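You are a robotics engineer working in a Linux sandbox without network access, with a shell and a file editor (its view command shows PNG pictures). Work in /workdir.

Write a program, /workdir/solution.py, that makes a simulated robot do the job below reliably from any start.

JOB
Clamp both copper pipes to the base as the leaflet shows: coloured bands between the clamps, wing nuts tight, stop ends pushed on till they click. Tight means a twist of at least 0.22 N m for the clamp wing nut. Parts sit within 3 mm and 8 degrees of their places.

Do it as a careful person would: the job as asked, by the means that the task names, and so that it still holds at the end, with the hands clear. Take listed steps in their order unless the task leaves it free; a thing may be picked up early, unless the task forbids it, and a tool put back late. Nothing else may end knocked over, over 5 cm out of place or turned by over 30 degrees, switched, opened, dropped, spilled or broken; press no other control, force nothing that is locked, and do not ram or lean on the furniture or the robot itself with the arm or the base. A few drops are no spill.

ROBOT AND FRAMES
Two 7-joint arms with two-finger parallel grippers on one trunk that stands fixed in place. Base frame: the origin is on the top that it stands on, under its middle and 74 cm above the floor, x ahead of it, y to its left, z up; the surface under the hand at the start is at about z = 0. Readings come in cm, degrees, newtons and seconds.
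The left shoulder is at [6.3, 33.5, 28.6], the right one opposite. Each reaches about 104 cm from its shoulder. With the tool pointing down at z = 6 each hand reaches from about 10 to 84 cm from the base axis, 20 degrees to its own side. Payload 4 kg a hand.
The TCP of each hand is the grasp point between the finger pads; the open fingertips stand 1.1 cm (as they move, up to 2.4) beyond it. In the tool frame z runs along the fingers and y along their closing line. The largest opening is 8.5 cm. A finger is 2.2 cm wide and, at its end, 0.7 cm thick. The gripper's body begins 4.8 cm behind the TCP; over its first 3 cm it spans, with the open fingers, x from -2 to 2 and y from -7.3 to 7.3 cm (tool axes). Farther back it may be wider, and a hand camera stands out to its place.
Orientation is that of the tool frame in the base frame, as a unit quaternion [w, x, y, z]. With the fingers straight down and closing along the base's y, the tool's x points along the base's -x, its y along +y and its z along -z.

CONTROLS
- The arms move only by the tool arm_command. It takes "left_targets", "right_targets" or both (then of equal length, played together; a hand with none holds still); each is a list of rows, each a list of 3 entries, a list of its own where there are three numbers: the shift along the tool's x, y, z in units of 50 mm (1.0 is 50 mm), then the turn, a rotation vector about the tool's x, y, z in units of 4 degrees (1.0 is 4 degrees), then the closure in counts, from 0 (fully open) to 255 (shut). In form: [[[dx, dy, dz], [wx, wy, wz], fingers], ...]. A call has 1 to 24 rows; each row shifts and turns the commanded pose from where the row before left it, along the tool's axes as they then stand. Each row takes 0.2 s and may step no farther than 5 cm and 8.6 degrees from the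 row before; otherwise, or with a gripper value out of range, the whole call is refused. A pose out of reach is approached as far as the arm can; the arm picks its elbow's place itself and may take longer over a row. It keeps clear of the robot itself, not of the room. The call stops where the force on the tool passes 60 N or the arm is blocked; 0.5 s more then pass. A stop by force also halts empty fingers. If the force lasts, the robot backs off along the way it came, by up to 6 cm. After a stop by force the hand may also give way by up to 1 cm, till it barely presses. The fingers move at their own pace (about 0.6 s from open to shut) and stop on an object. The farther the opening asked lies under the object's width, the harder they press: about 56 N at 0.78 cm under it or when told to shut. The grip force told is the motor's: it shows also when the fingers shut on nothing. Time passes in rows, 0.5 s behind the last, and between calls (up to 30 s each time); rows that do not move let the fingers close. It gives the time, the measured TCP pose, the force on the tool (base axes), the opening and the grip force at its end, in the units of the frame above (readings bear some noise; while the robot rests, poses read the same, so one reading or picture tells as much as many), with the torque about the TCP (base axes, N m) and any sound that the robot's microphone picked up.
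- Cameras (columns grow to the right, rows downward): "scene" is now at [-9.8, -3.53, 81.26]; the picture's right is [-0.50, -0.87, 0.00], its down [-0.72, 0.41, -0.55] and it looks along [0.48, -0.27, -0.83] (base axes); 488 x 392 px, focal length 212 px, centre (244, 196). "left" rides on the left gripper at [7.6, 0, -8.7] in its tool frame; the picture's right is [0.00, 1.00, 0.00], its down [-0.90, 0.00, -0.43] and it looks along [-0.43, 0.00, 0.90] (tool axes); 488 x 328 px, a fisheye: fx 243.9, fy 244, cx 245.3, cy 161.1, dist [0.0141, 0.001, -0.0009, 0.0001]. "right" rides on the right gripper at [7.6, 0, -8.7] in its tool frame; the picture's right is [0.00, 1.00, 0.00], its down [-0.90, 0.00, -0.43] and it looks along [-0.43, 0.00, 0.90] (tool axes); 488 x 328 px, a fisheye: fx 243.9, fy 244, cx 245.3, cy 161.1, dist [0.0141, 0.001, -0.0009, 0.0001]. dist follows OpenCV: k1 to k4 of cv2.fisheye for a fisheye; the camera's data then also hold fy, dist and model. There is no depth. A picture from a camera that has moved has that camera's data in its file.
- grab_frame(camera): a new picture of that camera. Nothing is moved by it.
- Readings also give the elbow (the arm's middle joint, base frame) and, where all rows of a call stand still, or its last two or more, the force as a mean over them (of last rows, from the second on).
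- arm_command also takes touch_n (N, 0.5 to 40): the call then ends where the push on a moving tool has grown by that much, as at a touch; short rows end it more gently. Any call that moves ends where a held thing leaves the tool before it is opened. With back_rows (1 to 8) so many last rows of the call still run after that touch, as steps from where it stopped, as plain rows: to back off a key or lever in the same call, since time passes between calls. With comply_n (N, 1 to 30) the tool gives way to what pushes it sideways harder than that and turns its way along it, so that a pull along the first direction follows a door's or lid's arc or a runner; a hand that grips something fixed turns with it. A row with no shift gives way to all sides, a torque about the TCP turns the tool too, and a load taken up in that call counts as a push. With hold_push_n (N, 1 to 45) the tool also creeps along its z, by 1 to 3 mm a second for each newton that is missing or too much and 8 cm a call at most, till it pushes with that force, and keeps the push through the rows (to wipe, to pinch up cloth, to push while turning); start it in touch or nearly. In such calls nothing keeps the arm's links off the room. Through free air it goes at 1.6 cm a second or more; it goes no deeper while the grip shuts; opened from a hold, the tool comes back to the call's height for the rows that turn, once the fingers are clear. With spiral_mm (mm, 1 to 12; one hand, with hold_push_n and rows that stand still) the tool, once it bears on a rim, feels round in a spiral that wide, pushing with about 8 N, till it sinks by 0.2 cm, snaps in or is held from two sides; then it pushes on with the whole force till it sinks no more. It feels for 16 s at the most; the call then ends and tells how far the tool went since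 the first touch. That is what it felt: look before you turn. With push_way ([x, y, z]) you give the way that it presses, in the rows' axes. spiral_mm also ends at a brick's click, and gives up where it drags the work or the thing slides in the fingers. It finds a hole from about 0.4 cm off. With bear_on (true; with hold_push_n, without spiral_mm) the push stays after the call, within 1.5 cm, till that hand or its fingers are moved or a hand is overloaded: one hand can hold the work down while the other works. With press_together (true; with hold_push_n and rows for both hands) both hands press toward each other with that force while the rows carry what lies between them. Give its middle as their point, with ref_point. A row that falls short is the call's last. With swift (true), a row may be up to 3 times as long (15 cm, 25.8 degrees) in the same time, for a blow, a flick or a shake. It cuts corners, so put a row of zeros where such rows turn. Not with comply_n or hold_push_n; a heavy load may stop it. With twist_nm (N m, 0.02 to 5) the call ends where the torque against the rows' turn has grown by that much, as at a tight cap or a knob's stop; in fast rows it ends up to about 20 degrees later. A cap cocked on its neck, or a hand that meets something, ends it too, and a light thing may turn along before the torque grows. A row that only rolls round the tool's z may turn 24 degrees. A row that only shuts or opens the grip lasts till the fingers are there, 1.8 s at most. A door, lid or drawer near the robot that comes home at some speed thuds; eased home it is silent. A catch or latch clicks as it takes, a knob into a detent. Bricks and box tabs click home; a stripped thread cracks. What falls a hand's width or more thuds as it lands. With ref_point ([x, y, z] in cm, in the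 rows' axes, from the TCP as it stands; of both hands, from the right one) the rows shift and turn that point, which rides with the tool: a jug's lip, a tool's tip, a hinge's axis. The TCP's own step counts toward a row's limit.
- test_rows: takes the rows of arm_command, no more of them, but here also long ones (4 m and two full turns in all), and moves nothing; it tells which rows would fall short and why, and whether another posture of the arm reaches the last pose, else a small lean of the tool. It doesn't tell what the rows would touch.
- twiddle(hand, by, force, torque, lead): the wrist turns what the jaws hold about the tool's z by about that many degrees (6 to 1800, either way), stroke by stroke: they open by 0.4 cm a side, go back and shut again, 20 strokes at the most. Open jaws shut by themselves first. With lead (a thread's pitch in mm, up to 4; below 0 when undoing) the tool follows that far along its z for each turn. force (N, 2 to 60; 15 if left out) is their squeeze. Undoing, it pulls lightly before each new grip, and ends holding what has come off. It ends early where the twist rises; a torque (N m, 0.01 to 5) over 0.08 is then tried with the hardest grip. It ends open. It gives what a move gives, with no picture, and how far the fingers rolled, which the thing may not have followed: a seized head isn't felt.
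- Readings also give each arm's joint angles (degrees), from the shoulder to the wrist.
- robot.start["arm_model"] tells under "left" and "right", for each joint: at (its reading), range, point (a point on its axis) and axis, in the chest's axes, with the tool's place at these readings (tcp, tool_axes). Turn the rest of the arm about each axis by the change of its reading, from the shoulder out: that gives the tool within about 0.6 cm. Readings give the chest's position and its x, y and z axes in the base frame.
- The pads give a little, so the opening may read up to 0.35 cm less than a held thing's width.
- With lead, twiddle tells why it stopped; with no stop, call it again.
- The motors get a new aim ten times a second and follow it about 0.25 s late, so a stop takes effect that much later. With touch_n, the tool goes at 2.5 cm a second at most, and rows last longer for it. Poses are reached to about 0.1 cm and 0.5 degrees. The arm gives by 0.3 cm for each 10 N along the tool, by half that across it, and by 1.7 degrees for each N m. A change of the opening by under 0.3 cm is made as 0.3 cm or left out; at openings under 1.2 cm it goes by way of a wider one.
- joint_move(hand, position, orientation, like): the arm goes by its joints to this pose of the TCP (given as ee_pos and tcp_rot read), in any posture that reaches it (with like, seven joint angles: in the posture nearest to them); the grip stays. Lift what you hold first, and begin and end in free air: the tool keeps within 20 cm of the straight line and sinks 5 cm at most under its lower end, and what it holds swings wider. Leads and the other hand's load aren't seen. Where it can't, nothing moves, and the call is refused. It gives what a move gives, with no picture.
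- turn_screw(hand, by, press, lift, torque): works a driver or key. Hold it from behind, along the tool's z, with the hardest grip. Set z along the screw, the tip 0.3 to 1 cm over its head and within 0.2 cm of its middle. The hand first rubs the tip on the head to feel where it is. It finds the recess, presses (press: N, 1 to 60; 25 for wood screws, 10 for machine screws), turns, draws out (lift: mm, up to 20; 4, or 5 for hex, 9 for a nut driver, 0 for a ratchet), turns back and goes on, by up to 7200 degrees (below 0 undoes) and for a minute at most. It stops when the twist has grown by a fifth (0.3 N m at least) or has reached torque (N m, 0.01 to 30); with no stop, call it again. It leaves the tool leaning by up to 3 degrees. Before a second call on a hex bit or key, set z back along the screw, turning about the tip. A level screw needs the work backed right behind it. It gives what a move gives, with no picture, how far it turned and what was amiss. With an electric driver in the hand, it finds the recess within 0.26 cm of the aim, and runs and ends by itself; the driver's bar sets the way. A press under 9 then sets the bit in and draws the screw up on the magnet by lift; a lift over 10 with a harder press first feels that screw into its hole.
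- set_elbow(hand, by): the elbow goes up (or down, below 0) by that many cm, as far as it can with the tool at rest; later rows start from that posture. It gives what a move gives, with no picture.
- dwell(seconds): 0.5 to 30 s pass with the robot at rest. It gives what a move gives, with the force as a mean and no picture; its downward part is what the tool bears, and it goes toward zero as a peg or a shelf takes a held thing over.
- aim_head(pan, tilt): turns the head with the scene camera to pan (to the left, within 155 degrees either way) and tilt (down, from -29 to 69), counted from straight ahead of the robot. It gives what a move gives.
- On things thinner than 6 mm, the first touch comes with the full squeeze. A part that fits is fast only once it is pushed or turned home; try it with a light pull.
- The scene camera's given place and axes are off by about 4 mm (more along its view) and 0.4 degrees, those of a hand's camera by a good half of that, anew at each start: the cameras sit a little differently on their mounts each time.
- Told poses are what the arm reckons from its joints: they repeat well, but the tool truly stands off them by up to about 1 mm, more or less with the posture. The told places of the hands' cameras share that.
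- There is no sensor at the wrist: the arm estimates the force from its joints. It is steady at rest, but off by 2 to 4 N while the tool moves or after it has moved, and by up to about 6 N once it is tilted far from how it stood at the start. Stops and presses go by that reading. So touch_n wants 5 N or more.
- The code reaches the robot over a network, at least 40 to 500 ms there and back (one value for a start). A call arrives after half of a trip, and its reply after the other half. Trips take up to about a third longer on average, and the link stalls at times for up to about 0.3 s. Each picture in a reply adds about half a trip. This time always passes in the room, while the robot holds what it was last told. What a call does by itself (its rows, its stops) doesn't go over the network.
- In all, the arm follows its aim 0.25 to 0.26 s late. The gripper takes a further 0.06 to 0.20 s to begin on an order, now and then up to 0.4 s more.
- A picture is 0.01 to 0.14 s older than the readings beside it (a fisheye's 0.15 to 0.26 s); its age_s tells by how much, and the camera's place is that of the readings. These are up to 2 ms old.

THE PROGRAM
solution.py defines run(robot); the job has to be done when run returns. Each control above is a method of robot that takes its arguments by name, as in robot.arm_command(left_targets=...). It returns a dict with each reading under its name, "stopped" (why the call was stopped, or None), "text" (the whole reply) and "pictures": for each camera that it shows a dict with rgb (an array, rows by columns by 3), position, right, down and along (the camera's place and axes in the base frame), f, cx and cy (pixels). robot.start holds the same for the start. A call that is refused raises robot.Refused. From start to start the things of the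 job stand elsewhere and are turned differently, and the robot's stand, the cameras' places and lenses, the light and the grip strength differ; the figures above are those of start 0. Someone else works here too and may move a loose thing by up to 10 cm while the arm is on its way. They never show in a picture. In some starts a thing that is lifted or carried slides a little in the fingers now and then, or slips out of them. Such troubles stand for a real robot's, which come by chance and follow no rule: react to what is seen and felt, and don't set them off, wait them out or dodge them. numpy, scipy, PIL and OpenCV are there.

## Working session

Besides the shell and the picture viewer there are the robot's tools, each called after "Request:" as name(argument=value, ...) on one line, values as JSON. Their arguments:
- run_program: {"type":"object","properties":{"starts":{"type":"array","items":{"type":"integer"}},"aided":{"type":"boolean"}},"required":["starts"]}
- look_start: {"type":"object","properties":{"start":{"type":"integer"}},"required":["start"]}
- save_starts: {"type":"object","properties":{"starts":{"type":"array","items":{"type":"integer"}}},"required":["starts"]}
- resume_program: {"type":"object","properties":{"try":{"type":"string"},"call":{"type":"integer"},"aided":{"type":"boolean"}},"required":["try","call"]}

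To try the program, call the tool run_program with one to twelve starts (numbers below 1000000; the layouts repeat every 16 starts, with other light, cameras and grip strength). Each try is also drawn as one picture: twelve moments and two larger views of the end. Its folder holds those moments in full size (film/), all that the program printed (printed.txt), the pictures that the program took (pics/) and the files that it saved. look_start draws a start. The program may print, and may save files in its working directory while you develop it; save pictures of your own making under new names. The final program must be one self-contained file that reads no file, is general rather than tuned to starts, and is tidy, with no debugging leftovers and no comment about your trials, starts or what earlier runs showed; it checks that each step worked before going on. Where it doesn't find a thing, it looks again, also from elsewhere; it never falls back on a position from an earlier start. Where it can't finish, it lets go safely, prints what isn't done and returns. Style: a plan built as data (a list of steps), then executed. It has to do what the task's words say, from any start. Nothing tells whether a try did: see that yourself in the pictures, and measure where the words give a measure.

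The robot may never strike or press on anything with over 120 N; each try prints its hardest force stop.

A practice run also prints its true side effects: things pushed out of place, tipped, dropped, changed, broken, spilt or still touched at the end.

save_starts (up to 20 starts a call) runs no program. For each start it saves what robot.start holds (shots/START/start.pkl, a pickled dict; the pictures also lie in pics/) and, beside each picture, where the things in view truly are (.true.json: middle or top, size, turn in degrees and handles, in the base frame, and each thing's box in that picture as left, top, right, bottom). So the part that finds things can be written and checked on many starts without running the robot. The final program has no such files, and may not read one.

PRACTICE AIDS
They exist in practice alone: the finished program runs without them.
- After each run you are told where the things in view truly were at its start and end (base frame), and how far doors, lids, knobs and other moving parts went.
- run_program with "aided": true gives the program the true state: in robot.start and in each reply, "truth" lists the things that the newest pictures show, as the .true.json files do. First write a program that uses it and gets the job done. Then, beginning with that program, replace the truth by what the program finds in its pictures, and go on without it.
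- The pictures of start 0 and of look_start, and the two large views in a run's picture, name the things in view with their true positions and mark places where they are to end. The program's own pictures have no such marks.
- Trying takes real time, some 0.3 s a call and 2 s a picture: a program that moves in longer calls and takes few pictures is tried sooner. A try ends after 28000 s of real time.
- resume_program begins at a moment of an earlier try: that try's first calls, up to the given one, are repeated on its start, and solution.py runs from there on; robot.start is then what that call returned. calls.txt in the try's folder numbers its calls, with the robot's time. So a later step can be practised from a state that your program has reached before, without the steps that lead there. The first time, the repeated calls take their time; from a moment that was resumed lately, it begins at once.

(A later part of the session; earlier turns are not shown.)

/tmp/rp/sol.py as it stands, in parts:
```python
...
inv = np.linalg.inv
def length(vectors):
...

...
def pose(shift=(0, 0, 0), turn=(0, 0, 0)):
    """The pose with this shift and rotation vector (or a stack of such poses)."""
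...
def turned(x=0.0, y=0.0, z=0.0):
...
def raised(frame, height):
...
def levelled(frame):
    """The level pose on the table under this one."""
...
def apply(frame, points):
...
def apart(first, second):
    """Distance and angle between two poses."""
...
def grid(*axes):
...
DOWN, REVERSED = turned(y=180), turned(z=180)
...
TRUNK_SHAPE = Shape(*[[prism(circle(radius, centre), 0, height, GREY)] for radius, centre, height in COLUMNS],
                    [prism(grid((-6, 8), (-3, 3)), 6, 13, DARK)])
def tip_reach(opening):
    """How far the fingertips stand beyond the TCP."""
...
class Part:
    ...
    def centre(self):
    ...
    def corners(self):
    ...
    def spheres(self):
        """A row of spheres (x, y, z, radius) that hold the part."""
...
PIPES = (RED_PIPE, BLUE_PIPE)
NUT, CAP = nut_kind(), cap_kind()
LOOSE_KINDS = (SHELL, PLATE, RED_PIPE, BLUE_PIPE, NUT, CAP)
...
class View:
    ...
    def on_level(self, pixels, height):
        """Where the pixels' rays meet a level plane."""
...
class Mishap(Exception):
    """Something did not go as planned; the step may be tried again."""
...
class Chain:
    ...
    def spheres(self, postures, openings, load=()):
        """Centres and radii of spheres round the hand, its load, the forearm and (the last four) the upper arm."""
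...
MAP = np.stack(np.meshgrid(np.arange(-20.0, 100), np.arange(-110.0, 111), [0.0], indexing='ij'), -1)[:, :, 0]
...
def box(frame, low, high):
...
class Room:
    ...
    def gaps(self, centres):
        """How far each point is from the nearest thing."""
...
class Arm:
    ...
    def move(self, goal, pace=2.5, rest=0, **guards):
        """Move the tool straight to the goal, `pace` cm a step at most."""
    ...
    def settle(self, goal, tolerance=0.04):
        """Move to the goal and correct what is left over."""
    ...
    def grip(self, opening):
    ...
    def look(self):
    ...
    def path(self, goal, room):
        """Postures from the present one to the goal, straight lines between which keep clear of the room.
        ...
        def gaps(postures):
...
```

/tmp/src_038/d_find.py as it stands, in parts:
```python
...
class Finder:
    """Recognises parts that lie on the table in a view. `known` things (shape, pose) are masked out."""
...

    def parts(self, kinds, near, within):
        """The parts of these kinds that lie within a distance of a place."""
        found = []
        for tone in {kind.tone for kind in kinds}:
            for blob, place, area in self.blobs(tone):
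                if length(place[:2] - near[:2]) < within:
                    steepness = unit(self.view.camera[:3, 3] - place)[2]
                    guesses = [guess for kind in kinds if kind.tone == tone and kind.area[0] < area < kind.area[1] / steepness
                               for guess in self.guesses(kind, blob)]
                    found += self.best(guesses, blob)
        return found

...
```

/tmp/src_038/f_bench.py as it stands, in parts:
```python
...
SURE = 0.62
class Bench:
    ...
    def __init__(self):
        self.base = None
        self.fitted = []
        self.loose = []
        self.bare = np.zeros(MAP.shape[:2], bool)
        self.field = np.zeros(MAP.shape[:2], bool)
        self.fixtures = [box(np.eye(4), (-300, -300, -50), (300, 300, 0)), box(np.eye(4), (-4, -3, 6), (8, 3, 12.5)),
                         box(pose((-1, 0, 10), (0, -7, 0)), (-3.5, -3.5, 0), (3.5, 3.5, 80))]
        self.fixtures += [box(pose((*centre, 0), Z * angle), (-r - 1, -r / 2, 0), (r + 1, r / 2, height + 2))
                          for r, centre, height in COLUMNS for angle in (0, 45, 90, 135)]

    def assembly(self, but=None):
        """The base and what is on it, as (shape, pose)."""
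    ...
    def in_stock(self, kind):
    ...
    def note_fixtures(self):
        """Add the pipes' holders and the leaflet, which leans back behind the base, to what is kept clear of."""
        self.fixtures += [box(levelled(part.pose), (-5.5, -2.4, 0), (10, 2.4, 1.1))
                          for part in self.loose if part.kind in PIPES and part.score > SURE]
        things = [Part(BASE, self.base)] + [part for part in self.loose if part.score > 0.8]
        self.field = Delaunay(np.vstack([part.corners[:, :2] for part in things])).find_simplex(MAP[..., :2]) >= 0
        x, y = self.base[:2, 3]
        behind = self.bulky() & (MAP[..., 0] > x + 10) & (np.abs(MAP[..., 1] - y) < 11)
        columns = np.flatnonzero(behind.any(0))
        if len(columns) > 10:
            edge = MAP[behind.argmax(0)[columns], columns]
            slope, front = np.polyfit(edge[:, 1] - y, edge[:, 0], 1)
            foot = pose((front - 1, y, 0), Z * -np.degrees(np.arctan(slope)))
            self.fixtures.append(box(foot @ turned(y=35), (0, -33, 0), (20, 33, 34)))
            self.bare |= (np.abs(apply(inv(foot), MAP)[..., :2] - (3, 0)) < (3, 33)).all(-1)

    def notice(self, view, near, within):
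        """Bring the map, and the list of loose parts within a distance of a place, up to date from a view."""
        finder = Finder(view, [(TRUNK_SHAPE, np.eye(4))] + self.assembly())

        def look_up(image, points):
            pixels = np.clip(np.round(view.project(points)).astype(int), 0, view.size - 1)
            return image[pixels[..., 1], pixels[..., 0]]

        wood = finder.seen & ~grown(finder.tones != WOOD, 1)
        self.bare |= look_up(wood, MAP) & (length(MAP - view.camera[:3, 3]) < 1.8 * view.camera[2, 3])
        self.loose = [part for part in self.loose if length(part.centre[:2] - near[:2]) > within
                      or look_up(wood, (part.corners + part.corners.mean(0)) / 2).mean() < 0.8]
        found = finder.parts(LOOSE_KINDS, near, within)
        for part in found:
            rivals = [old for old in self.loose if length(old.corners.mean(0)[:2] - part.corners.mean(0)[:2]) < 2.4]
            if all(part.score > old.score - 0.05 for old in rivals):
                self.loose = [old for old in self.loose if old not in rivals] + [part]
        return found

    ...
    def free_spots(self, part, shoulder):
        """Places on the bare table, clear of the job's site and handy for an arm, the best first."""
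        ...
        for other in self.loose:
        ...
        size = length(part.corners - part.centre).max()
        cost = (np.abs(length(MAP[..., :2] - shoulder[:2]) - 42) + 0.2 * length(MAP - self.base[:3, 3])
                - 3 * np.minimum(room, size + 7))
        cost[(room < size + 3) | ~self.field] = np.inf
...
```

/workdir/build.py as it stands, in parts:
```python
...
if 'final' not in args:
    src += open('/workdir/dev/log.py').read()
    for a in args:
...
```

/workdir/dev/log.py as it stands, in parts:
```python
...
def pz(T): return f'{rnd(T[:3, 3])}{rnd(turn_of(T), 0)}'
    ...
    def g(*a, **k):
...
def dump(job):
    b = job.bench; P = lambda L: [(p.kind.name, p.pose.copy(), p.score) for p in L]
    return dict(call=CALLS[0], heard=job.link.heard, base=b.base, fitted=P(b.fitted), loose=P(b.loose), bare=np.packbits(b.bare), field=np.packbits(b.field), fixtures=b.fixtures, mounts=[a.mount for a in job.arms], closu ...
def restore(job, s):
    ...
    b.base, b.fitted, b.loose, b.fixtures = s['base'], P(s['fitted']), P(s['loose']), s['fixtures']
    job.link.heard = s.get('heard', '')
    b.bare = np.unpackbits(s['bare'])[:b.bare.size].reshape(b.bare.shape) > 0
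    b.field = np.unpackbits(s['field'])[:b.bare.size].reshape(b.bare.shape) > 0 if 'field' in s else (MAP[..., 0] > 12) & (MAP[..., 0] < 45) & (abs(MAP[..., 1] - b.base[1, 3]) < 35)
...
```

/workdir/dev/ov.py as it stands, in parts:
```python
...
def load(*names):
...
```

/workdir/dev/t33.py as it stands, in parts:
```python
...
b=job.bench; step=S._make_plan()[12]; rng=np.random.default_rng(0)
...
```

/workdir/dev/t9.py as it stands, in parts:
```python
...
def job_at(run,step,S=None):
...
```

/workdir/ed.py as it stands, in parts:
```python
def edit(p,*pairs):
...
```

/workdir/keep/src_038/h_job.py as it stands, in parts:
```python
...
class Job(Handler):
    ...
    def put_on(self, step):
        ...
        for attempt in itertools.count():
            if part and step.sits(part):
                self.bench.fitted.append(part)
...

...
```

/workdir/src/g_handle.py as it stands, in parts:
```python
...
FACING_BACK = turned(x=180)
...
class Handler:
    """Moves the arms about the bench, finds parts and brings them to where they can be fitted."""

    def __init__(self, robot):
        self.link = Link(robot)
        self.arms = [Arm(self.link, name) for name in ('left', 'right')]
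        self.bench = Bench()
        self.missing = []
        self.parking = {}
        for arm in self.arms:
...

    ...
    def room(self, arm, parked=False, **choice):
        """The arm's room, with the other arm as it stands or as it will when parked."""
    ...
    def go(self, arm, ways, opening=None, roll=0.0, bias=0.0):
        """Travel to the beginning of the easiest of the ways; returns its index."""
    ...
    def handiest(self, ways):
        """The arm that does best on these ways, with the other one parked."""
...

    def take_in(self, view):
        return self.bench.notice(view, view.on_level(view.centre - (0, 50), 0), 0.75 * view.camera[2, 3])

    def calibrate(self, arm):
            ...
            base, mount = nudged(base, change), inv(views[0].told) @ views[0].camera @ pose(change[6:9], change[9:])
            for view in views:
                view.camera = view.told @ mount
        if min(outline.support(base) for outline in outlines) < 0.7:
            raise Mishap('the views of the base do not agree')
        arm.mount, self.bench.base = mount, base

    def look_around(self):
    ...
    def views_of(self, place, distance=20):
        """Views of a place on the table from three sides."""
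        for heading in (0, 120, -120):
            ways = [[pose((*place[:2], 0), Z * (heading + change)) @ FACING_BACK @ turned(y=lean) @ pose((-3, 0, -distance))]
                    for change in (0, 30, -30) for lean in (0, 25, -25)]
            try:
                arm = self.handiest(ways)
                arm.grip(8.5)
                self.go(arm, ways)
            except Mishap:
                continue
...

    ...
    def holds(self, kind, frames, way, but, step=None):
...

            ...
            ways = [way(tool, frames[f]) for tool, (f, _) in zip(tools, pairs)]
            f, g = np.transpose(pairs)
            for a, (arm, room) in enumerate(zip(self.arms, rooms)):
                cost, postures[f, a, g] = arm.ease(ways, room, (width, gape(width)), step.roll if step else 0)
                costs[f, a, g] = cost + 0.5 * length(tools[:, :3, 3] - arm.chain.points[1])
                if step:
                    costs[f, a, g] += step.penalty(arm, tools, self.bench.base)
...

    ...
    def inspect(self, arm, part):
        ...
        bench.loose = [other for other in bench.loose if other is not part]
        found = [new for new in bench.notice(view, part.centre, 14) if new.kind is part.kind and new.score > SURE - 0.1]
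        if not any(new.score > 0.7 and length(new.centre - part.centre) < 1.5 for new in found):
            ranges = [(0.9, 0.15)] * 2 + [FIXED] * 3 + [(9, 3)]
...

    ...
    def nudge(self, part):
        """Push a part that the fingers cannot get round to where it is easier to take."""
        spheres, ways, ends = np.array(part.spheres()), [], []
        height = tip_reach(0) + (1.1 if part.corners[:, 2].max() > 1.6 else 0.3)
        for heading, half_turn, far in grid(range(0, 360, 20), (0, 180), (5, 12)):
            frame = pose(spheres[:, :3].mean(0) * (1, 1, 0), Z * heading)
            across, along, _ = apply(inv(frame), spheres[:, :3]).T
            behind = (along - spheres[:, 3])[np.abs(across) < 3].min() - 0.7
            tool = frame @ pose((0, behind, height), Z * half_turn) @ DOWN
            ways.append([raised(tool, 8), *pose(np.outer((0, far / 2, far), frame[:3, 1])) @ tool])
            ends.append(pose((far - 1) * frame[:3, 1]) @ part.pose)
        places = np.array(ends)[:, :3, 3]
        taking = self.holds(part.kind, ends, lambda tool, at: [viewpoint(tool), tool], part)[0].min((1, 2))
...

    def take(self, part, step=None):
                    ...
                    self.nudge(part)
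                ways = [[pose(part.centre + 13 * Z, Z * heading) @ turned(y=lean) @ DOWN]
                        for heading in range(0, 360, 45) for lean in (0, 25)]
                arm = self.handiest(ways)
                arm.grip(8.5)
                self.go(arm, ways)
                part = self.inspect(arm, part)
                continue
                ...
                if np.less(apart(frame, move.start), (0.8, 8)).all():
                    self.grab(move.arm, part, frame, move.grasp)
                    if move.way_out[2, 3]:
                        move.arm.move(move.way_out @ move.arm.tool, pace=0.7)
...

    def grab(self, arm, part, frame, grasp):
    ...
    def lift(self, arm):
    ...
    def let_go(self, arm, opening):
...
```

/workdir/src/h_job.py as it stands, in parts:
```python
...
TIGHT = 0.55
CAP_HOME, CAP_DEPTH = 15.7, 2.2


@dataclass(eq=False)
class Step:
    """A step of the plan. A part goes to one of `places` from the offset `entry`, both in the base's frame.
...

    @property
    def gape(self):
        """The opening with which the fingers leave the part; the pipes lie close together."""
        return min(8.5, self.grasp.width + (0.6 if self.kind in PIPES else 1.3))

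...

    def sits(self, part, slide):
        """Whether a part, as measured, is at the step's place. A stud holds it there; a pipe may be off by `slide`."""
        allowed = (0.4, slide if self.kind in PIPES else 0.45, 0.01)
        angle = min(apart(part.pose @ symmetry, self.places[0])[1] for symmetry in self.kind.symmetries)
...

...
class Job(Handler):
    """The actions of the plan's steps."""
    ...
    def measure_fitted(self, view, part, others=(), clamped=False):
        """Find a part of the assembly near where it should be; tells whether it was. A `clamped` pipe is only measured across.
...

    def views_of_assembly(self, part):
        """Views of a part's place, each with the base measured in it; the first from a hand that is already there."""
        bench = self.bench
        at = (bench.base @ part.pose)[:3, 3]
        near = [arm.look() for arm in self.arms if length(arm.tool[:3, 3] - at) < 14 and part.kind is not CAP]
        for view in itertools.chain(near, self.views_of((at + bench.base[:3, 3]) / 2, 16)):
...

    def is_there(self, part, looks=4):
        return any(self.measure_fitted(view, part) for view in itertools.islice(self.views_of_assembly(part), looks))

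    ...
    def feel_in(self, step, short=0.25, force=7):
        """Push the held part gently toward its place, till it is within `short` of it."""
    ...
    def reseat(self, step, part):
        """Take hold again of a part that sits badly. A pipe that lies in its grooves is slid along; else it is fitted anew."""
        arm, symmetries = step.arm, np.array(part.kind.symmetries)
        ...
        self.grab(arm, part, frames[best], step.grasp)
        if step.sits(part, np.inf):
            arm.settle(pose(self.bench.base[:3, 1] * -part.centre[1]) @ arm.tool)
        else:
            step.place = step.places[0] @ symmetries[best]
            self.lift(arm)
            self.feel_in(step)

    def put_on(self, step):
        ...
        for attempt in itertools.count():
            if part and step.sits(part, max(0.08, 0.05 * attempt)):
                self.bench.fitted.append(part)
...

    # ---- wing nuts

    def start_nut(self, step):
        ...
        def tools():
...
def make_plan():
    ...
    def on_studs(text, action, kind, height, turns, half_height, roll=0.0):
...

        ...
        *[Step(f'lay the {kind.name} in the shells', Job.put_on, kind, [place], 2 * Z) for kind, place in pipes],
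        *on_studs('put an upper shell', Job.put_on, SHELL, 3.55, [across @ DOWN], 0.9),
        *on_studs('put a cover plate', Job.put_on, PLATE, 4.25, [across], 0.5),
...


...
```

```bash
cd /workdir; python3 tr.py 041_start7 385 425; python3 cl.py 041_start7 396 412; python3 tr.py 041_start7 780 830; python3 tr.py 041_start5 560 770 | grep -v -E 'base \[|held'
```

```text
387 inspect left plate [37 56.1 .5] up[0 0 1] .91 moved [.1 .9] TRUE [37.2 56.1 .5] 46 0
393 DROP cover plate [37 56 11]
394 * arm_command None thud
394 RECOVER dropped on purpose ['run' 'action' 'put_on' 'fetch' 'take' 'dropping_lift']
396 STEP 9 put a cover plate on stud 2 cpu 95
400 search cover plate True
400 choose plate [38.7 54.2 .5] up[0 0 -1] .90
404 inspect left plate [38.7 54.3 .5] up[0 0 -1] .94 moved [0 .5] TRUE [38.8 54.3 .5] 158 180
405 * arm_command stopped in row 2 (left hand): the arm was blocked; the commanded pose
405 RECOVER stopped in row 2 (left hand): the arm was blocked; the commanded pose is now the measured one ['run' 'action' 'put_on' 'fetch' 'take' 'grab' 'move' 'play' 'send']
409 STEP 9 put a cover plate on stud 2 cpu 97
409 choose plate [38.7 54.3 .5] up[0 0 -1] .94
413 inspect left plate [38.7 54.3 .5] up[0 0 -1] .96 moved [0 .2] TRUE [38.8 54.3 .5] 158 180
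418 take left lean 45 open 7.49 q[4 54 32 82 5 82 -136] stage [39 55 2]
420 held [.07 -.01 -.23][-.1 -3.8 -.6] s0.96 at [38.78 54.28 10.74] TRUE [38.8 54.3 10.5] 158 180
396 arm r [0 0 -0.1] touch -> [28.02 -62.01 30.09] F[4 1 -3] o8.51  
397 arm l [0 0 0.0]  -> [37.59 56.69 13.89] F[2 0 1] o8.51  
398 joi l   -> [41.91 59.05 19.39] F[-1 0 1] o8.51  
401 arm l [0 0 0.0]  -> [41.89 59.04 19.35] F[0 0 1] o8.51  
402 joi l   -> [44.21 51.96 8.61] F[2 0 -2] o8.51  
405 arm l [-1.51 0.1 4.49][0 0 -1]  -> [42.55 52.89 4.86] F[1 0 0] o8.51 the arm was blocked; the  
406 arm l [0 0 0.0]  -> [42.58 52.88 4.89] F[1 0 0] o8.51  
407 arm l [4.18 -0.03 -4.18] touch -> [42.65 52.83 10.74] F[2 -1 -2] o8.51  
408 arm l [2.26 -0.01 -2.26] touch -> [42.67 52.84 13.78] F[1 -1 -1] o8.51  
409 arm r [0 0 -0.1] touch -> [28.04 -62.03 30.2] F[4 1 -2] o8.51  
410 arm l [0 0 0.0]  -> [42.67 52.84 13.76] F[1 -1 -1] o8.51  
411 arm l [-4.89 -0.08 2.35]  -> [44.29 52.14 8.7] F[0 0 0] o8.51  
781 inspect left end [17.9 15.2 1.5] up[0 0 1] .89 moved [.1 179.8] TRUE [18 15 1.5] 102 90
785 inspect left end [17.9 15.1 1.6] up[0 0 1] .88 moved [0 .4] TRUE [18 15 1.5] 102 90
790 take left lean 15 open 3.04 q[59 16 -4 130 7 48 10] final
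799 touch_end [30.9 8.78 3.77][128 126 0] F[1 -2 0] q[57 44 -3 98 3 39 28]
802 held [.2 -.01 -.22][-.1 .6 -.2] s0.91 at [31.39 40.52 11.7] TRUE [31.4 40.4 11.5] 20 90
802 fitted False [0 0 0][0 0 0] s0.63 TRUE [31.2 24.2 2.6] 179 90
804 RECOVER the pipe's end is not seen where it was ['run' 'action' 'push_on' 'feel_in' 'line_up' 'aim']
812 set_down end [43 53 1.5] up[0 0 1] .70
812 STEP 15 push a stop end onto the red pipe cpu 145
819 base [-.07 -.01 .12][0 0 .3] s0.84 at [32.89 21.68 .12]
819 fitted False [0 0 0][0 0 0] s0.56 TRUE [25.4 38.2 1.5] 71 90
823 base [-.06 .05 -.14][0 0 -.2] s0.96 at [32.83 21.73 -.02]
823 fitted False [0 0 0][0 0 0] s0.34 TRUE [25.4 38.2 1.5] 71 90
828 base [-.05 -.02 .01][0 0 -.2] s0.96 at [32.79 21.72 -.01]
828 fitted False [0 0 0][0 0 0] s0.38 TRUE [25.4 38.2 1.5] 71 90
828 choose end [43 53 1.5] up[0 0 1] .70
561 REFUSED joint_move it found no way there; nothing moved
567 set_down plate [17 -8 .5] up[0 0 1] .70
571 inspect right plate [16.8 -8.2 .5] up[0 0 1] .85 moved [.2 .3] TRUE [16.9 -8.1 .5] -135 0
576 take right lean 15 open 7.53 q[60 23 -2 121 -5 50 -13] final
590 feel_in [.02 .04 .11][.2 -.3 .2] F[0 1 3] q[64 58 -1 61 7 74 22] cpu 4
594 fitted True [-.07 -.11 0][-.6 -.1 .1] s0.81 TRUE [32.8 16.1 4.3] -90 0
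594 STEP 9 put a cover plate on stud 2 cpu 135
594 choose plate [62.6 16.1 .5] up[0 0 1] .64
602 RECOVER the cover plate is not seen where it was ['run' 'action' 'put_on' 'fetch' 'take' 'inspect' 'fail']
604 STEP 9 put a cover plate on stud 2 cpu 137
616 search cover plate False
616 choose plate [61.7 48.9 1.5] up[-1 0 0] .69
622 RECOVER the cover plate is not seen where it was ['run' 'action' 'put_on' 'fetch' 'take' 'inspect' 'fail']
625 STEP 9 put a cover plate on stud 2 cpu 141
631 search cover plate True
631 choose plate [41.9 52.9 .5] up[0 0 1] .89
635 inspect left plate [41.9 52.8 .5] up[0 0 1] .93 moved [.1 .1] TRUE [41.9 53 .5] 180 0
641 take left lean 30 open 7.49 q[-20 47 2 80 10 82 18] final
653 feel_in [0 .02 .08][.1 -.2 -.2] F[2 2 1] q[39 36 1 127 35 42 21] cpu 4
657 fitted True [.05 .19 0][.1 0 -.2] s1 TRUE [32.8 28.2 4.3] 90 0
657 STEP 10 start a wing nut on stud 1 cpu 148
657 choose nut [28.1 48.5 1.1] up[-.9 0 -.4] .89
665 inspect right nut [28 48.5 1] up[-.9 0 -.4] .87 moved [.1 .8] TRUE [27.8 47.6 .6] -13 113
671 DROP wing nut [27 48 11]
672 * arm_command None thud
672 RECOVER dropped on purpose ['run' 'action' 'start_nut' 'fetch' 'take' 'dropping_lift']
675 STEP 10 start a wing nut on stud 1 cpu 151
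690 search wing nut False
690 choose nut [26.8 -15.5 1] up[-.9 0 -.4] .92
695 inspect right nut [26.6 -15.3 1] up[-.9 0 -.4] .83 moved [.2 .5] TRUE [26.9 -16.1 .6] 18 113
700 take right lean 40 open 3.88 q[-11 26 -5 137 -49 47 -23] stage [49 23 0]
708 set_down nut [49 23 0] up[0 0 1] .70
715 inspect left nut [49 22.8 0] up[0 0 1] .87 moved [.2 179.9] TRUE [48.9 22.9 1.1] -180 0
723 DROP wing nut [49 22 10]
724 * arm_command None thud
724 RECOVER dropped on purpose ['run' 'action' 'start_nut' 'fetch' 'take' 'dropping_lift']
726 STEP 10 start a wing nut on stud 1 cpu 158
730 search wing nut True
730 choose nut [50.7 14.1 1] up[-.9 0 -.4] .90
737 inspect right nut [50.6 14.4 1] up[-.9 0 -.4] .83 moved [.3 2.2] TRUE [51.2 13.7 .6] -146 113
742 take right lean 40 open 3.88 q[26 59 -2 58 -40 73 -67] stage [49 23 0]
745 REFUSED joint_move it found no way there; nothing moved
751 set_down nut [49 23 0] up[0 0 1] .70
758 inspect left nut [49.2 22.6 0] up[0 0 1] .82 moved [.4 .6] TRUE [49.1 22.7 1.1] 45 0
764 take left lean 0 open 3.85 q[12 30 -2 102 1 48 30] final
```

```bash
cd /workdir; python3 - <<'E'
import sys; sys.path.insert(0,'dev')
from t9 import *
L=load('041_start7')
for i in (401,404,406,410,413,414,415):
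    c,k,r=L['replies'][i]; print(i+1,c,r['left_joint angles'],r['left_elbow'],r['left_ee_pos'],r['left_ft_torque'],r['t'])
print(L['replies'][404][2]['text'][:600]); print(L['start']['arm_model']['left']['range'])
S,job=job_at('041_start7',9); arm=job.arms[0]; room=job.room(arm)
q=np.array(L['replies'][404][2]['left_joint angles']); c,r=arm.chain.spheres(q,[8.5]); g=room.gaps(c)[0]-r
for k in np.argsort(g)[:8]: print(k,c[0,k].round(1),r[k],g[k].round(1))
print(c[0,:8].round(1), c[0,-7:].round(1)); print(S.pz(job.bench.fixtures[-1][0]))
L=load('041_start5'); last=None
for i,(c,k,r) in enumerate(L['replies'][660:1000],661):
    if c=='grab_frame':
        print(i,[(t['centre'],t['tilt']) for t in r.get('truth') or [] if 'nut' in t['name']],end=' ')
E
python3 pic.py 3 1 041_start7:405 :414 041_start5:680 :685 :691 :666
```

```text
402 joint_move [3.4, 60.1, 28.2, 73.4, 3.8, 86.1, -139.5] [42.6, 31.41, 49.3] [44.21, 51.96, 8.61] [-0.08, 0.31, 0.0] 684.8
405 arm_command [2.6, 62.5, 28.2, 77.1, 2.9, 80.1, -140.0] [43.39, 31.9, 47.79] [42.55, 52.89, 4.86] [-0.11, -0.14, -0.38] 687.5
407 arm_command [3.4, 57.0, 29.8, 76.7, 4.4, 85.4, -138.0] [41.4, 31.5, 51.29] [42.65, 52.83, 10.74] [0.12, 0.66, -0.43] 693.6
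411 arm_command [3.7, 60.4, 29.6, 73.0, 2.7, 86.4, -138.8] [42.69, 31.32, 49.11] [44.29, 52.14, 8.7] [-0.24, -0.08, -0.31] 701.6
414 arm_command [2.9, 63.0, 28.4, 77.6, 2.9, 79.4, -140.4] [43.61, 31.7, 47.42] [42.29, 52.92, 4.37] [-0.19, 0.31, -0.36] 704.2
415 arm_command [2.4, 63.9, 28.5, 82.5, 2.7, 73.4, -140.4] [43.88, 32.01, 46.79] [39.96, 53.75, 1.94] [0.15, 0.08, -0.4] 706.1
416 arm_command [2.5, 63.9, 28.5, 82.4, 2.7, 73.4, -140.4] [43.88, 32.01, 46.79] [40.01, 53.74, 1.98] [0.15, 0.08, -0.4] 707.3
t: 687.5
left_ee_pos: [42.55, 52.89, 4.86]
left_tcp_rot: [-0.376, 0.175, 0.907, 0.07]
left_wrist_force: [0.9, 0.1, 0.0]
left_ft_torque: [-0.11, -0.14, -0.38]
left_opening: 8.51
left_grasp_force: 0.1
left_joint angles: [2.6, 62.5, 28.2, 77.1, 2.9, 80.1, -140.0]
left_elbow: [43.39, 31.9, 47.79]
right_ee_pos: [28.02, -62.01, 30.09]
right_tcp_rot: [0.0, 1.0, 0.0, 0.001]
right_wrist_force: [4.1, 0.9, -2.8]
right_ft_torque: [-0.12, 0.74, -0.08]
right_opening: 8.51
right_grasp_force: 0.1
right_joint angles: [-50.1, 8.5, 3.4, 98.4, -0.6, 73.0, 53.7]
right_elbow: [9.58, -38.23, 70.2]
left joints allow 
[[-175.0, 175.0], [-126.0, 126.0], [-175.0, 175.0], [2.0, 145.0], [-175.0, 175.0], [-117.0, 117.0], [-175.0, 175.0]]
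28 [36.  32.2 43.9] 6.0 -5.6
29 [28.5 32.6 40.1] 5.5 -3.5
27 [43.5 31.9 47.7] 7.0 -1.6
30 [21.7 32.9 36.6] 5.5 2.2
24 [62.9 44.9 26.8] 6.2 2.5
16 [44.1 57.2  3.9] 0.4 3.5
8 [40.7 48.6  4. ] 0.4 3.6
23 [48.  56.4  8.6] 2.4 3.7
[[48.3 50.6 11.1]
 [50.4 49.8 13.3]
 [43.9 52.4 17.3]
 [54.4 48.2 11.1]
 [48.1 47.7 19.7]
 [50.2 53.  19.7]
 [53.7 48.5 16.9]
 [57.7 47.  21.1]] [[62.9 44.9 26.8]
 [56.4 40.6 33.7]
 [49.9 36.3 40.7]
 [43.5 31.9 47.7]
 [36.  32.2 43.9]
 [28.5 32.6 40.1]
 [21.7 32.9 36.6]]
[69.5, 19.68, 8.19][2.0, 35.0, -7.0]
665 [([27.8, 47.6, 0.6], 113), ([26.9, -16.1, 0.6], 113)] 682 [([25.2, 38.8, 0.6], 113), ([26.9, -16.1, 0.6], 113)] 686 [([25.2, 38.8, 0.6], 113), ([26.9, -16.1, 0.6], 113)] 690 [([25.2, 38.8, 0.6], 113), ([26.9, -16.1, 0.6], 113)] 695 [([25.2, 38.8, 0.6], 113), ([26.9, -16.1, 0.6], 113)] 702 [([25.2, 38.8, 0.6], 113), ([26.8, -16.0, 10.6], 113)] 715 [([25.2, 38.8, 0.6], 113), ([48.9, 22.9, 1.1], 0)] 730 [([25.2, 38.8, 0.6], 113), ([51.2, 13.7, 0.6], 113)] 737 [([25.2, 38.8, 0.6], 113), ([51.2, 13.7, 0.6], 113)] 744 [([25.2, 38.8, 0.6], 113), ([51.2, 13.6, 10.6], 113)] 758 [([25.2, 38.8, 0.6], 113), ([49.1, 22.7, 1.1], 0)] 767 [([25.2, 38.8, 0.6], 113), ([32.9, 15.9, 11.2], 1)] 775 [([25.2, 38.8, 0.6], 113), ([32.8, 16.1, 7.1], 1)] 792 [([25.2, 38.8, 0.6], 113), ([32.9, 16.1, 6.5], 0)] 868 [([25.2, 38.8, 0.6], 113), ([32.9, 16.1, 5.8], 0)] 874 [([25.2, 38.8, 0.6], 113), ([32.9, 16.1, 5.8], 0)] 877 [([25.2, 38.8, 0.6], 113), ([32.9, 16.1, 5.8], 0)] 881 [([25.2, 38.8, 0.6], 113), ([32.9, 16.1, 5.8], 0)] 884 [([25.2, 38.8, 0.6], 113), ([32.9, 16.1, 5.8], 0)] 887 [([25.2, 38.8, 0.6], 113), ([32.9, 16.1, 5.8], 0)] 890 [([25.2, 38.8, 0.6], 113), ([32.9, 16.1, 5.8], 0)] 895 [([25.2, 38.8, 0.6], 113), ([32.9, 16.1, 5.8], 0)] 899 [([25.2, 38.8, 0.6], 113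), ([32.9, 16.1, 5.8], 0)] 903 [([25.2, 38.8, 0.6], 113), ([32.9, 16.1, 5.8], 0)] 906 [([25.2, 38.8, 0.6], 113), ([32.9, 16.1, 5.8], 0)] 909 [([25.2, 38.8, 0.6], 113), ([32.9, 16.1, 5.8], 0)] 912 [([25.2, 38.8, 0.6], 113), ([32.9, 16.1, 5.8], 0)] 917 [([25.2, 38.8, 0.6], 113), ([32.9, 16.1, 5.8], 0)] 921 [([25.2, 38.8, 0.6], 113), ([32.9, 16.1, 5.8], 0)] 924 [([25.2, 38.8, 0.6], 113), ([32.9, 16.1, 5.8], 0)] 927 [([25.2, 38.8, 0.6], 113), ([32.9, 16.1, 5.8], 0)] 930 [([25.2, 38.8, 0.6], 113), ([32.9, 16.1, 5.8], 0)] 933 [([25.2, 38.8, 0.6], 113), ([32.9, 16.1, 5.8], 0)] 938 [([25.2, 38.8, 0.6], 113), ([32.9, 16.1, 5.8], 0)] 942 [([25.2, 38.8, 0.6], 113), ([32.9, 16.1, 5.8], 0)] 945 [([25.2, 38.8, 0.6], 113), ([32.9, 16.1, 5.8], 0)] 948 [([25.2, 38.8, 0.6], 113), ([32.9, 16.1, 5.8], 0)] 951 [([25.2, 38.8, 0.6], 113), ([32.9, 16.1, 5.8], 0)] 954 [([25.2, 38.8, 0.6], 113), ([32.9, 16.1, 5.8], 0)] 959 [([25.2, 38.8, 0.6], 113), ([32.9, 16.1, 5.8], 0)] 962 [([25.2, 38.8, 0.6], 113), ([32.9, 16.1, 5.8], 0)] 966 [([25.2, 38.8, 0.6], 113), ([32.9, 16.1, 5.8], 0)] 969 [([25.2, 38.8, 0.6], 113), ([32.9, 16.1, 5.8], 0)] 972 [([25.2, 38.8, 0.6], 113), ([32.9, 16.1, 5.8], 0)] 975 [([25.2, 38.8, 0.6], 113), ([32.9, 16.1, 5.8], 0)] 980 [([25.2, 38.8, 0.6], 113), ([32.9, 16.1, 5.8], 0)] 983 [([25.2, 38.8, 0.6], 113), ([32.9, 16.1, 5.8], 0)] 987 [([25.2, 38.8, 0.6], 113), ([32.9, 16.1, 5.8], 0)] 990 [([25.2, 38.8, 0.6], 113), ([32.9, 16.1, 5.8], 0)] 993 [([25.2, 38.8, 0.6], 113), ([32.9, 16.1, 5.8], 0)] 996 [([25.2, 38.8, 0.6], 113), ([32.9, 16.1, 5.8], 0)] 
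```

View /tmp/m.png

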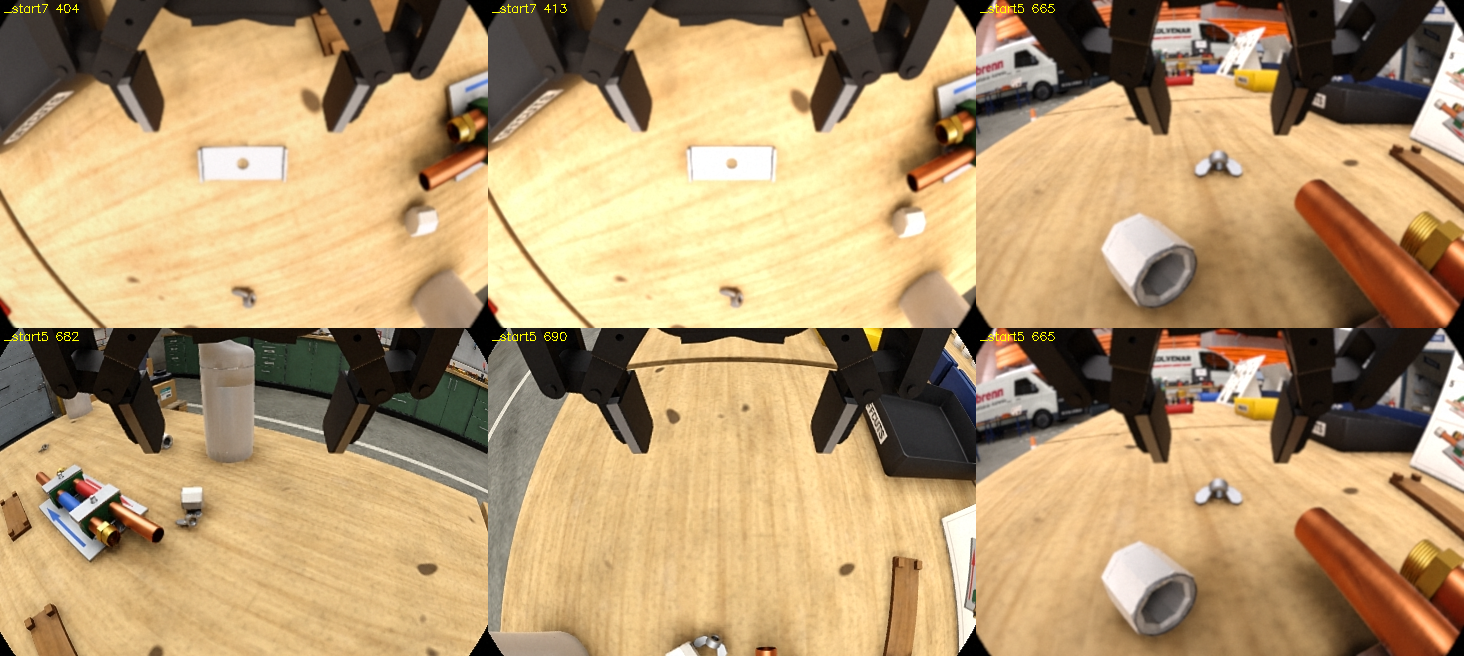

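```bash
cd /workdir; cp -r src keep/src_041; cat > e1.py <<'E'
from ed import *
edit('d_find.py',
('''    def parts(self, kinds, near, within):
        """The parts of these kinds that lie within a distance of a place."""''',
'''    def parts(self, kinds, near, within, possible=None):
        """The parts of these kinds that lie within a distance of a place, in a way that is `possible`."""'''),
("found += self.best(guesses, blob)","found += self.best(filter(possible, guesses), blob)"))
edit('f_bench.py',
("""        self.loose = []
        self.bare =""","""        self.loose = []
        self.holders = []
        self.bare ="""),
("""        self.fixtures += [box(levelled(part.pose), (-5.5, -2.4, 0), (10, 2.4, 1.1))
                          for part in self.loose if part.kind in PIPES and part.score > SURE]
""","""        self.holders = [levelled(part.pose) for kind in PIPES for part in self.in_stock(kind)]
        self.fixtures += [box(holder, (-5.5, -2.4, 0), (10, 2.4, 1.1)) for holder in self.holders]
"""),
('''    def notice(self, view, near, within):
        """Bring the map, and the list of loose parts within a distance of a place, up to date from a view."""
        finder = Finder(view, [(TRUNK_SHAPE, np.eye(4))] + self.assembly())
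''','''    def possible(self, part):
        """A picture tells heights poorly. The pipes lie on their holders at first, and as long as they are seen along them."""
        if part.kind not in PIPES or part.centre[2] > 1.5:
            return True
        offsets = [(inv(holder) @ part.pose)[(0, 1, 1), (3, 3, 0)] for holder in self.holders]
        return bool(offsets) and not (np.abs(offsets) < (12, 2, 0.2)).all(1).any()

    def notice(self, view, near, within, masked=False):
        """Bring the map, and the list of loose parts within a distance of a place, up to date from a view.

        With the known parts `masked`, one that lies against them can be told from them.
        """
        known = [part for part in self.loose if masked and part.score > SURE]
        finder = Finder(view, [(TRUNK_SHAPE, np.eye(4)), *self.assembly(), *[(part.kind.shape, part.pose) for part in known]])
'''),
("found = finder.parts(LOOSE_KINDS, near, within)","found = finder.parts(LOOSE_KINDS, near, within, self.possible)"),
("""            rivals = [old for old in self.loose if length(old.corners.mean(0)[:2] - part.corners.mean(0)[:2]) < 2.4]
""","""            rivals = [old for old in self.loose
                      if old not in known and length(old.corners.mean(0)[:2] - part.corners.mean(0)[:2]) < 2.4]
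"""),
("""        cost = (np.abs(length(MAP[..., :2] - shoulder[:2]) - 42) + 0.2 * length(MAP - self.base[:3, 3])
                - 3 * np.minimum(room, size + 7))""",
"""        cost = (np.abs(length(MAP[..., :2] - shoulder[:2]) - 42) + 0.2 * length(MAP - self.base[:3, 3])
                + 0.5 * length(MAP - part.centre) - 3 * np.minimum(room, size + 7))"""))
edit('g_handle.py',
('''    """Moves the arms about the bench, finds parts and brings them to where they can be fitted."""
''','''    """Moves the arms about the bench, finds parts and brings them to where they can be fitted.

    `missing` lists parts to be looked for, `fumbled` the tool's poses at which taking a part has failed.
    """
'''),
("""        self.missing = []
        self.parking""","""        self.missing, self.fumbled = [], []
        self.parking"""),
("""    def take_in(self, view):
        return self.bench.notice(view, view.on_level(view.centre - (0, 50), 0), 0.75 * view.camera[2, 3])""",
"""    def take_in(self, view, masked=False):
        self.bench.notice(view, view.on_level(view.centre - (0, 50), 0), 0.75 * view.camera[2, 3], masked)"""),
("""        for heading in (0, 120, -120):
            ways = [[pose((*place[:2], 0), Z * (heading + change)) @ FACING_BACK @ turned(y=lean) @ pose((-3, 0, -distance))]
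                    for change in (0, 30, -30) for lean in (0, 25, -25)]
            try:
                arm = self.handiest(ways)
                arm.grip(8.5)
                self.go(arm, ways)
""","""        stances = grid((0, 30, -30), (0, 25, -25, 45))
        for heading in (0, 120, -120):
            ways = [[pose((*place[:2], 0), Z * (heading + change)) @ FACING_BACK @ turned(y=lean) @ pose((-3, 0, -distance))]
                    for change, lean in stances]
            try:
                arm = self.handiest(ways)
                arm.grip(8.5)
                self.go(arm, ways, bias=np.abs(stances).sum(1))
"""),
("""        for view in views:
            self.take_in(view)
            if len(self.bench.in_stock(kind)) > known:
                return True
""","""        for view in views:
            for masked in (False, True):
                self.take_in(view, masked)
                if len(self.bench.in_stock(kind)) > known:
                    return True
"""),
("""            f, g = np.transpose(pairs)
""","""            f, g = np.transpose(pairs)
            fumbles = sum((apart(tools, tool)[0] < 2.5) & (np.abs(tools[:, :, 1] @ tool[:, 1]) > 0.9) for tool in self.fumbled)
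"""),
("""                costs[f, a, g] = cost + 0.5 * length(tools[:, :3, 3] - arm.chain.points[1])
""","""                costs[f, a, g] = (cost + 0.5 * length(tools[:, :3, 3] - arm.chain.points[1])
                                  + np.where(fumbles < 3, 200 * fumbles, np.inf))
"""),
("""        found = [new for new in bench.notice(view, part.centre, 14) if new.kind is part.kind and new.score > SURE - 0.1]
        if not any""","""        for masked in (False, True):
            found = [new for new in bench.notice(view, part.centre, 14, masked) if new.kind is part.kind and new.score > SURE - 0.1]
            if found:
                break
        if not any"""),
("""        for heading, half_turn, far in grid(range(0, 360, 20), (0, 180), (5, 12)):
""","""        for heading, half_turn, far, lean in grid(range(0, 360, 20), (0, 180), (5, 12), (0, 35, -35)):
"""),
("""            tool = frame @ pose((0, behind, height), Z * half_turn) @ DOWN
            ways.append([raised(tool, 8), *pose(np.outer((0, far / 2, far), frame[:3, 1])) @ tool])
            ends.append(pose((far - 1) * frame[:3, 1]) @ part.pose)
""","""            tips = frame @ pose((0, behind, height + np.sin(np.radians(abs(lean)))), Y * lean)
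            tool = tips @ pose(Z * tip_reach(0), Z * half_turn) @ DOWN
            slides = pose(np.outer((0, far / 2, far), frame[:3, 1]))
            if room.gaps(apply(slides[1:], spheres[:, :3] * (1, 1, 0) + Z)).min() > 0.9:
                ways.append([raised(tool, 8), *slides @ tool])
                ends.append(pose((far - 1) * frame[:3, 1]) @ part.pose)
                leans.append(abs(lean))
"""),
("""        spheres, ways, ends = np.array(part.spheres()), [], []
        height = tip_reach(0) + (1.1 if part.corners[:, 2].max() > 1.6 else 0.3)
""","""        spheres, room, ways, ends, leans = np.array(part.spheres()), self.room(self.arms[0], True, but=part), [], [], []
        height = 1.1 if part.corners[:, 2].max() > 2.3 else 0.3
"""),
("""                ways = [[pose(part.centre + 13 * Z, Z * heading) @ turned(y=lean) @ DOWN]
                        for heading in range(0, 360, 45) for lean in (0, 25)]
                arm = self.handiest(ways)
                arm.grip(8.5)
                self.go(arm, ways)
""","""                stances = grid(range(0, 360, 45), (0, 25, -25, 45))
                ways = [[pose(part.centre, Z * heading) @ turned(y=lean) @ DOWN @ pose(Z * -13)] for heading, lean in stances]
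                arm = self.handiest(ways)
                arm.grip(8.5)
                self.go(arm, ways, bias=np.abs(stances[:, 1]))
"""),
("""                    self.grab(move.arm, part, frame, move.grasp)
""","""                    self.fumbled.append(frame @ move.grasp.tool)
                    self.grab(move.arm, part, frame, move.grasp)
                    self.fumbled.pop()
"""))
edit('h_job.py',
('''    def sits(self, part, slide):
        """Whether a part, as measured, is at the step's place. A stud holds it there; a pipe may be off by `slide`."""
        allowed = (0.4, slide if self.kind in PIPES else 0.45, 0.01)''',
'''    def sits(self, part):
        """Whether a part, as measured, is at the step's place. A stud holds it there; a pipe is centred later."""
        allowed = (0.4, 1.5 if self.kind in PIPES else 0.45, 0.01)'''),
('''    @property
    def gape(self):
        """The opening with which the fingers leave the part; the pipes lie close together."""
        return min(8.5, self.grasp.width + (0.6 if self.kind in PIPES else 1.3))''',
'''    @property
    def gape(self):
        """The opening with which the fingers leave the part."""
        return PIPE_GAPE if self.kind in PIPES else min(8.5, self.grasp.width + 1.3)'''),
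("CAP_HOME, CAP_DEPTH = 15.7, 2.2\n","CAP_HOME, CAP_DEPTH = 15.7, 2.2\nPIPE_GAPE = 2.8\n"),
('''        """Take hold again of a part that sits badly. A pipe that lies in its grooves is slid along; else it is fitted anew."""''',
'''        """Take hold again of a part that sits badly and fit it anew."""'''),
("""        if step.sits(part, np.inf):
            arm.settle(pose(self.bench.base[:3, 1] * -part.centre[1]) @ arm.tool)
        else:
            step.place = step.places[0] @ symmetries[best]
            self.lift(arm)
            self.feel_in(step)
""","""        step.place = step.places[0] @ symmetries[best]
        self.lift(arm)
        self.feel_in(step)
"""),
("if part and step.sits(part, max(0.08, 0.05 * attempt)):","if part and step.sits(part):"),
("""    # ---- wing nuts
""",'''    def centre_pipes(self, step):
        """Slide the pipes along their grooves till the bands lie midway between the clamps, as seen from the side."""
        bench = self.bench
        pipes = [part for part in bench.fitted if part.kind in PIPES]
        for attempt in range(7):
            if not any(all([self.measure_fitted(view, pipe) for pipe in pipes]) for view in self.views_of_assembly(pipes[0], False)):
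                raise Mishap('the pipes are not seen in their shells')
            pipe = max(pipes, key=lambda pipe: abs(pipe.centre[1]))
            if abs(pipe.centre[1]) < max(0.08, 0.035 * attempt):
                return
            frame, holds = bench.base @ pipe.pose, pipe.kind.grasps
            ways = [[raised(frame @ hold.tool, 8), frame @ hold.tool] for hold in holds]
            arm = self.handiest(ways)
            arm.grip(PIPE_GAPE)
            best = self.go(arm, ways, bias=[hold.penalty for hold in holds])
            try:
                self.grab(arm, pipe, frame, holds[best])
                arm.settle(pose(bench.base[:3, 1] * -pipe.centre[1]) @ arm.tool)
            finally:
                self.let_go(arm, PIPE_GAPE)
            pipe.pose[1, 3] = 0
        raise Mishap('the bands do not stay midway between the clamps')

    # ---- wing nuts
'''),
('''    def views_of_assembly(self, part):
        """Views of a part's place, each with the base measured in it; the first from a hand that is already there."""''',
'''    def views_of_assembly(self, part, at_hand):
        """Views of a part's place, each with the base measured in it; with `at_hand` first from a hand that is there."""'''),
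("near = [arm.look() for arm in self.arms if length(arm.tool[:3, 3] - at) < 14 and part.kind is not CAP]",
 "near = [arm.look() for arm in self.arms if at_hand and length(arm.tool[:3, 3] - at) < 14]"),
("""    def is_there(self, part, looks=4):
        return any(self.measure_fitted(view, part) for view in itertools.islice(self.views_of_assembly(part), looks))""",
"""    def is_there(self, part):
        return any(self.measure_fitted(view, part) for view in self.views_of_assembly(part, part.kind is not CAP))"""),
("""        *on_studs('put an upper shell',""","""        Step('centre the bands between the clamps', Job.centre_pipes),
        *on_studs('put an upper shell',"""))
edit('/workdir/dev/log.py',("field=np.packbits(b.field),","field=np.packbits(b.field), holders=b.holders,"),
("    job.link.heard = s.get('heard', '')\n","    job.link.heard = s.get('heard', ''); b.holders = s.get('holders') or [f @ pose((-2.25, 0, -.55)) for f, h in b.fixtures if abs(h[0] - 7.75) < .01]\n"))
E
python3 e1.py; grep -n "looks" src/*.py; sed -n '/def nudge/,/def take/p' src/g_handle.py; cat dev/t33.py
```

```text
src/b_shapes.py:154:    """How a kind of part looks, lies on the table and is held.
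src/g_handle.py:31:    """Where the hand looks at a part from before it takes it."""
src/g_handle.py:356:        raise Mishap(f'the {part.kind.name} looks different each time')
    def nudge(self, part):
        """Push a part that the fingers cannot get round to where it is easier to take."""
        spheres, room, ways, ends, leans = np.array(part.spheres()), self.room(self.arms[0], True, but=part), [], [], []
        height = 1.1 if part.corners[:, 2].max() > 2.3 else 0.3
        for heading, half_turn, far, lean in grid(range(0, 360, 20), (0, 180), (5, 12), (0, 35, -35)):
            frame = pose(spheres[:, :3].mean(0) * (1, 1, 0), Z * heading)
            across, along, _ = apply(inv(frame), spheres[:, :3]).T
            behind = (along - spheres[:, 3])[np.abs(across) < 3].min() - 0.7
            tips = frame @ pose((0, behind, height + np.sin(np.radians(abs(lean)))), Y * lean)
            tool = tips @ pose(Z * tip_reach(0), Z * half_turn) @ DOWN
            slides = pose(np.outer((0, far / 2, far), frame[:3, 1]))
            if room.gaps(apply(slides[1:], spheres[:, :3] * (1, 1, 0) + Z)).min() > 0.9:
                ways.append([raised(tool, 8), *slides @ tool])
                ends.append(pose((far - 1) * frame[:3, 1]) @ part.pose)
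                leans.append(abs(lean))
        places = np.array(ends)[:, :3, 3]
        taking = self.holds(part.kind, ends, lambda tool, at: [viewpoint(tool), tool], part)[0].min((1, 2))
        taking = np.where(self.bench.bare[cell_of(places)], taking + 10 * length(places - part.centre), np.inf)
        pushing, postures = zip(*[arm.ease(ways, self.room(arm, True, but=part), [0]) for arm in self.arms])
        total = pushing + taking
        if np.isinf(total.min()):
            part.score = min(part.score, SURE + 0.01)
            raise Mishap(f'the {part.kind.name} cannot be taken as it lies')
        a, best = np.unravel_index(total.argmin(), total.shape)
        arm, (above, first, _, last) = self.arms[a], ways[best]
        self.park(self.other(arm))
        arm.grip(0)
        arm.travel(above, postures[a][best], self.room(arm))
        if arm.touch(first, 8):
            arm.fail(first, f'the fingers find no room behind the {part.kind.name}')
        arm.touch(last, 12)
        arm.move(raised(arm.tool, 8))
        part.pose = ends[best]

    def take(self, part, step=None):
import sys,time; sys.path.insert(0,'/workdir/dev')
from t9 import *
S,job=job_at('040_start4',12); globals().update({k:v for k,v in S.__dict__.items() if not k.startswith('__') and k not in('job',)})
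class Go(Exception): pass
def travel(self,goal,posture,room): raise Go(f'{self.name} {rnd(goal[:3,3],1)} push {rnd(goal[:3,1],1)} q{rnd(posture,0)}')
Arm.travel=travel; Arm.grip=lambda *a:None; Handler.park=lambda *a:None
b=job.bench; step=S._make_plan()[12]; rng=np.random.default_rng(0)
nut=b.in_stock(NUT)[0]; rest=[p for p in b.loose if p is not nut]
def test(part,label):
    b.loose=rest+[part]; t=time.process_time()
    if np.isfinite(job.plan(part)[1]): print(label,'takeable'); return
    try: job.nudge(part)
    except (Go,Mishap) as e: print(label,rnd(part.centre,1),e,f'cpu {time.process_time()-t:.0f}')
test(nut,'nut')
for kind in (NUT,NUT,NUT,SHELL,PLATE,CAP,CAP)*2:
    r=rng.integers(min(2,len(kind.rests))); T=pose((0,rng.uniform(-8,8),0),Z*rng.uniform(0,360))@kind.rests[r]; side=rng.choice((-1,1))
    gap=rng.uniform(0,1); T=pose(X*side*(5.74+gap-(side*apply(T,kind.shape.corners)[:,0]).min()))@T
    test(Part(kind,b.base@T),f'{kind.name} rest {r} gap {gap:.1f}')
```

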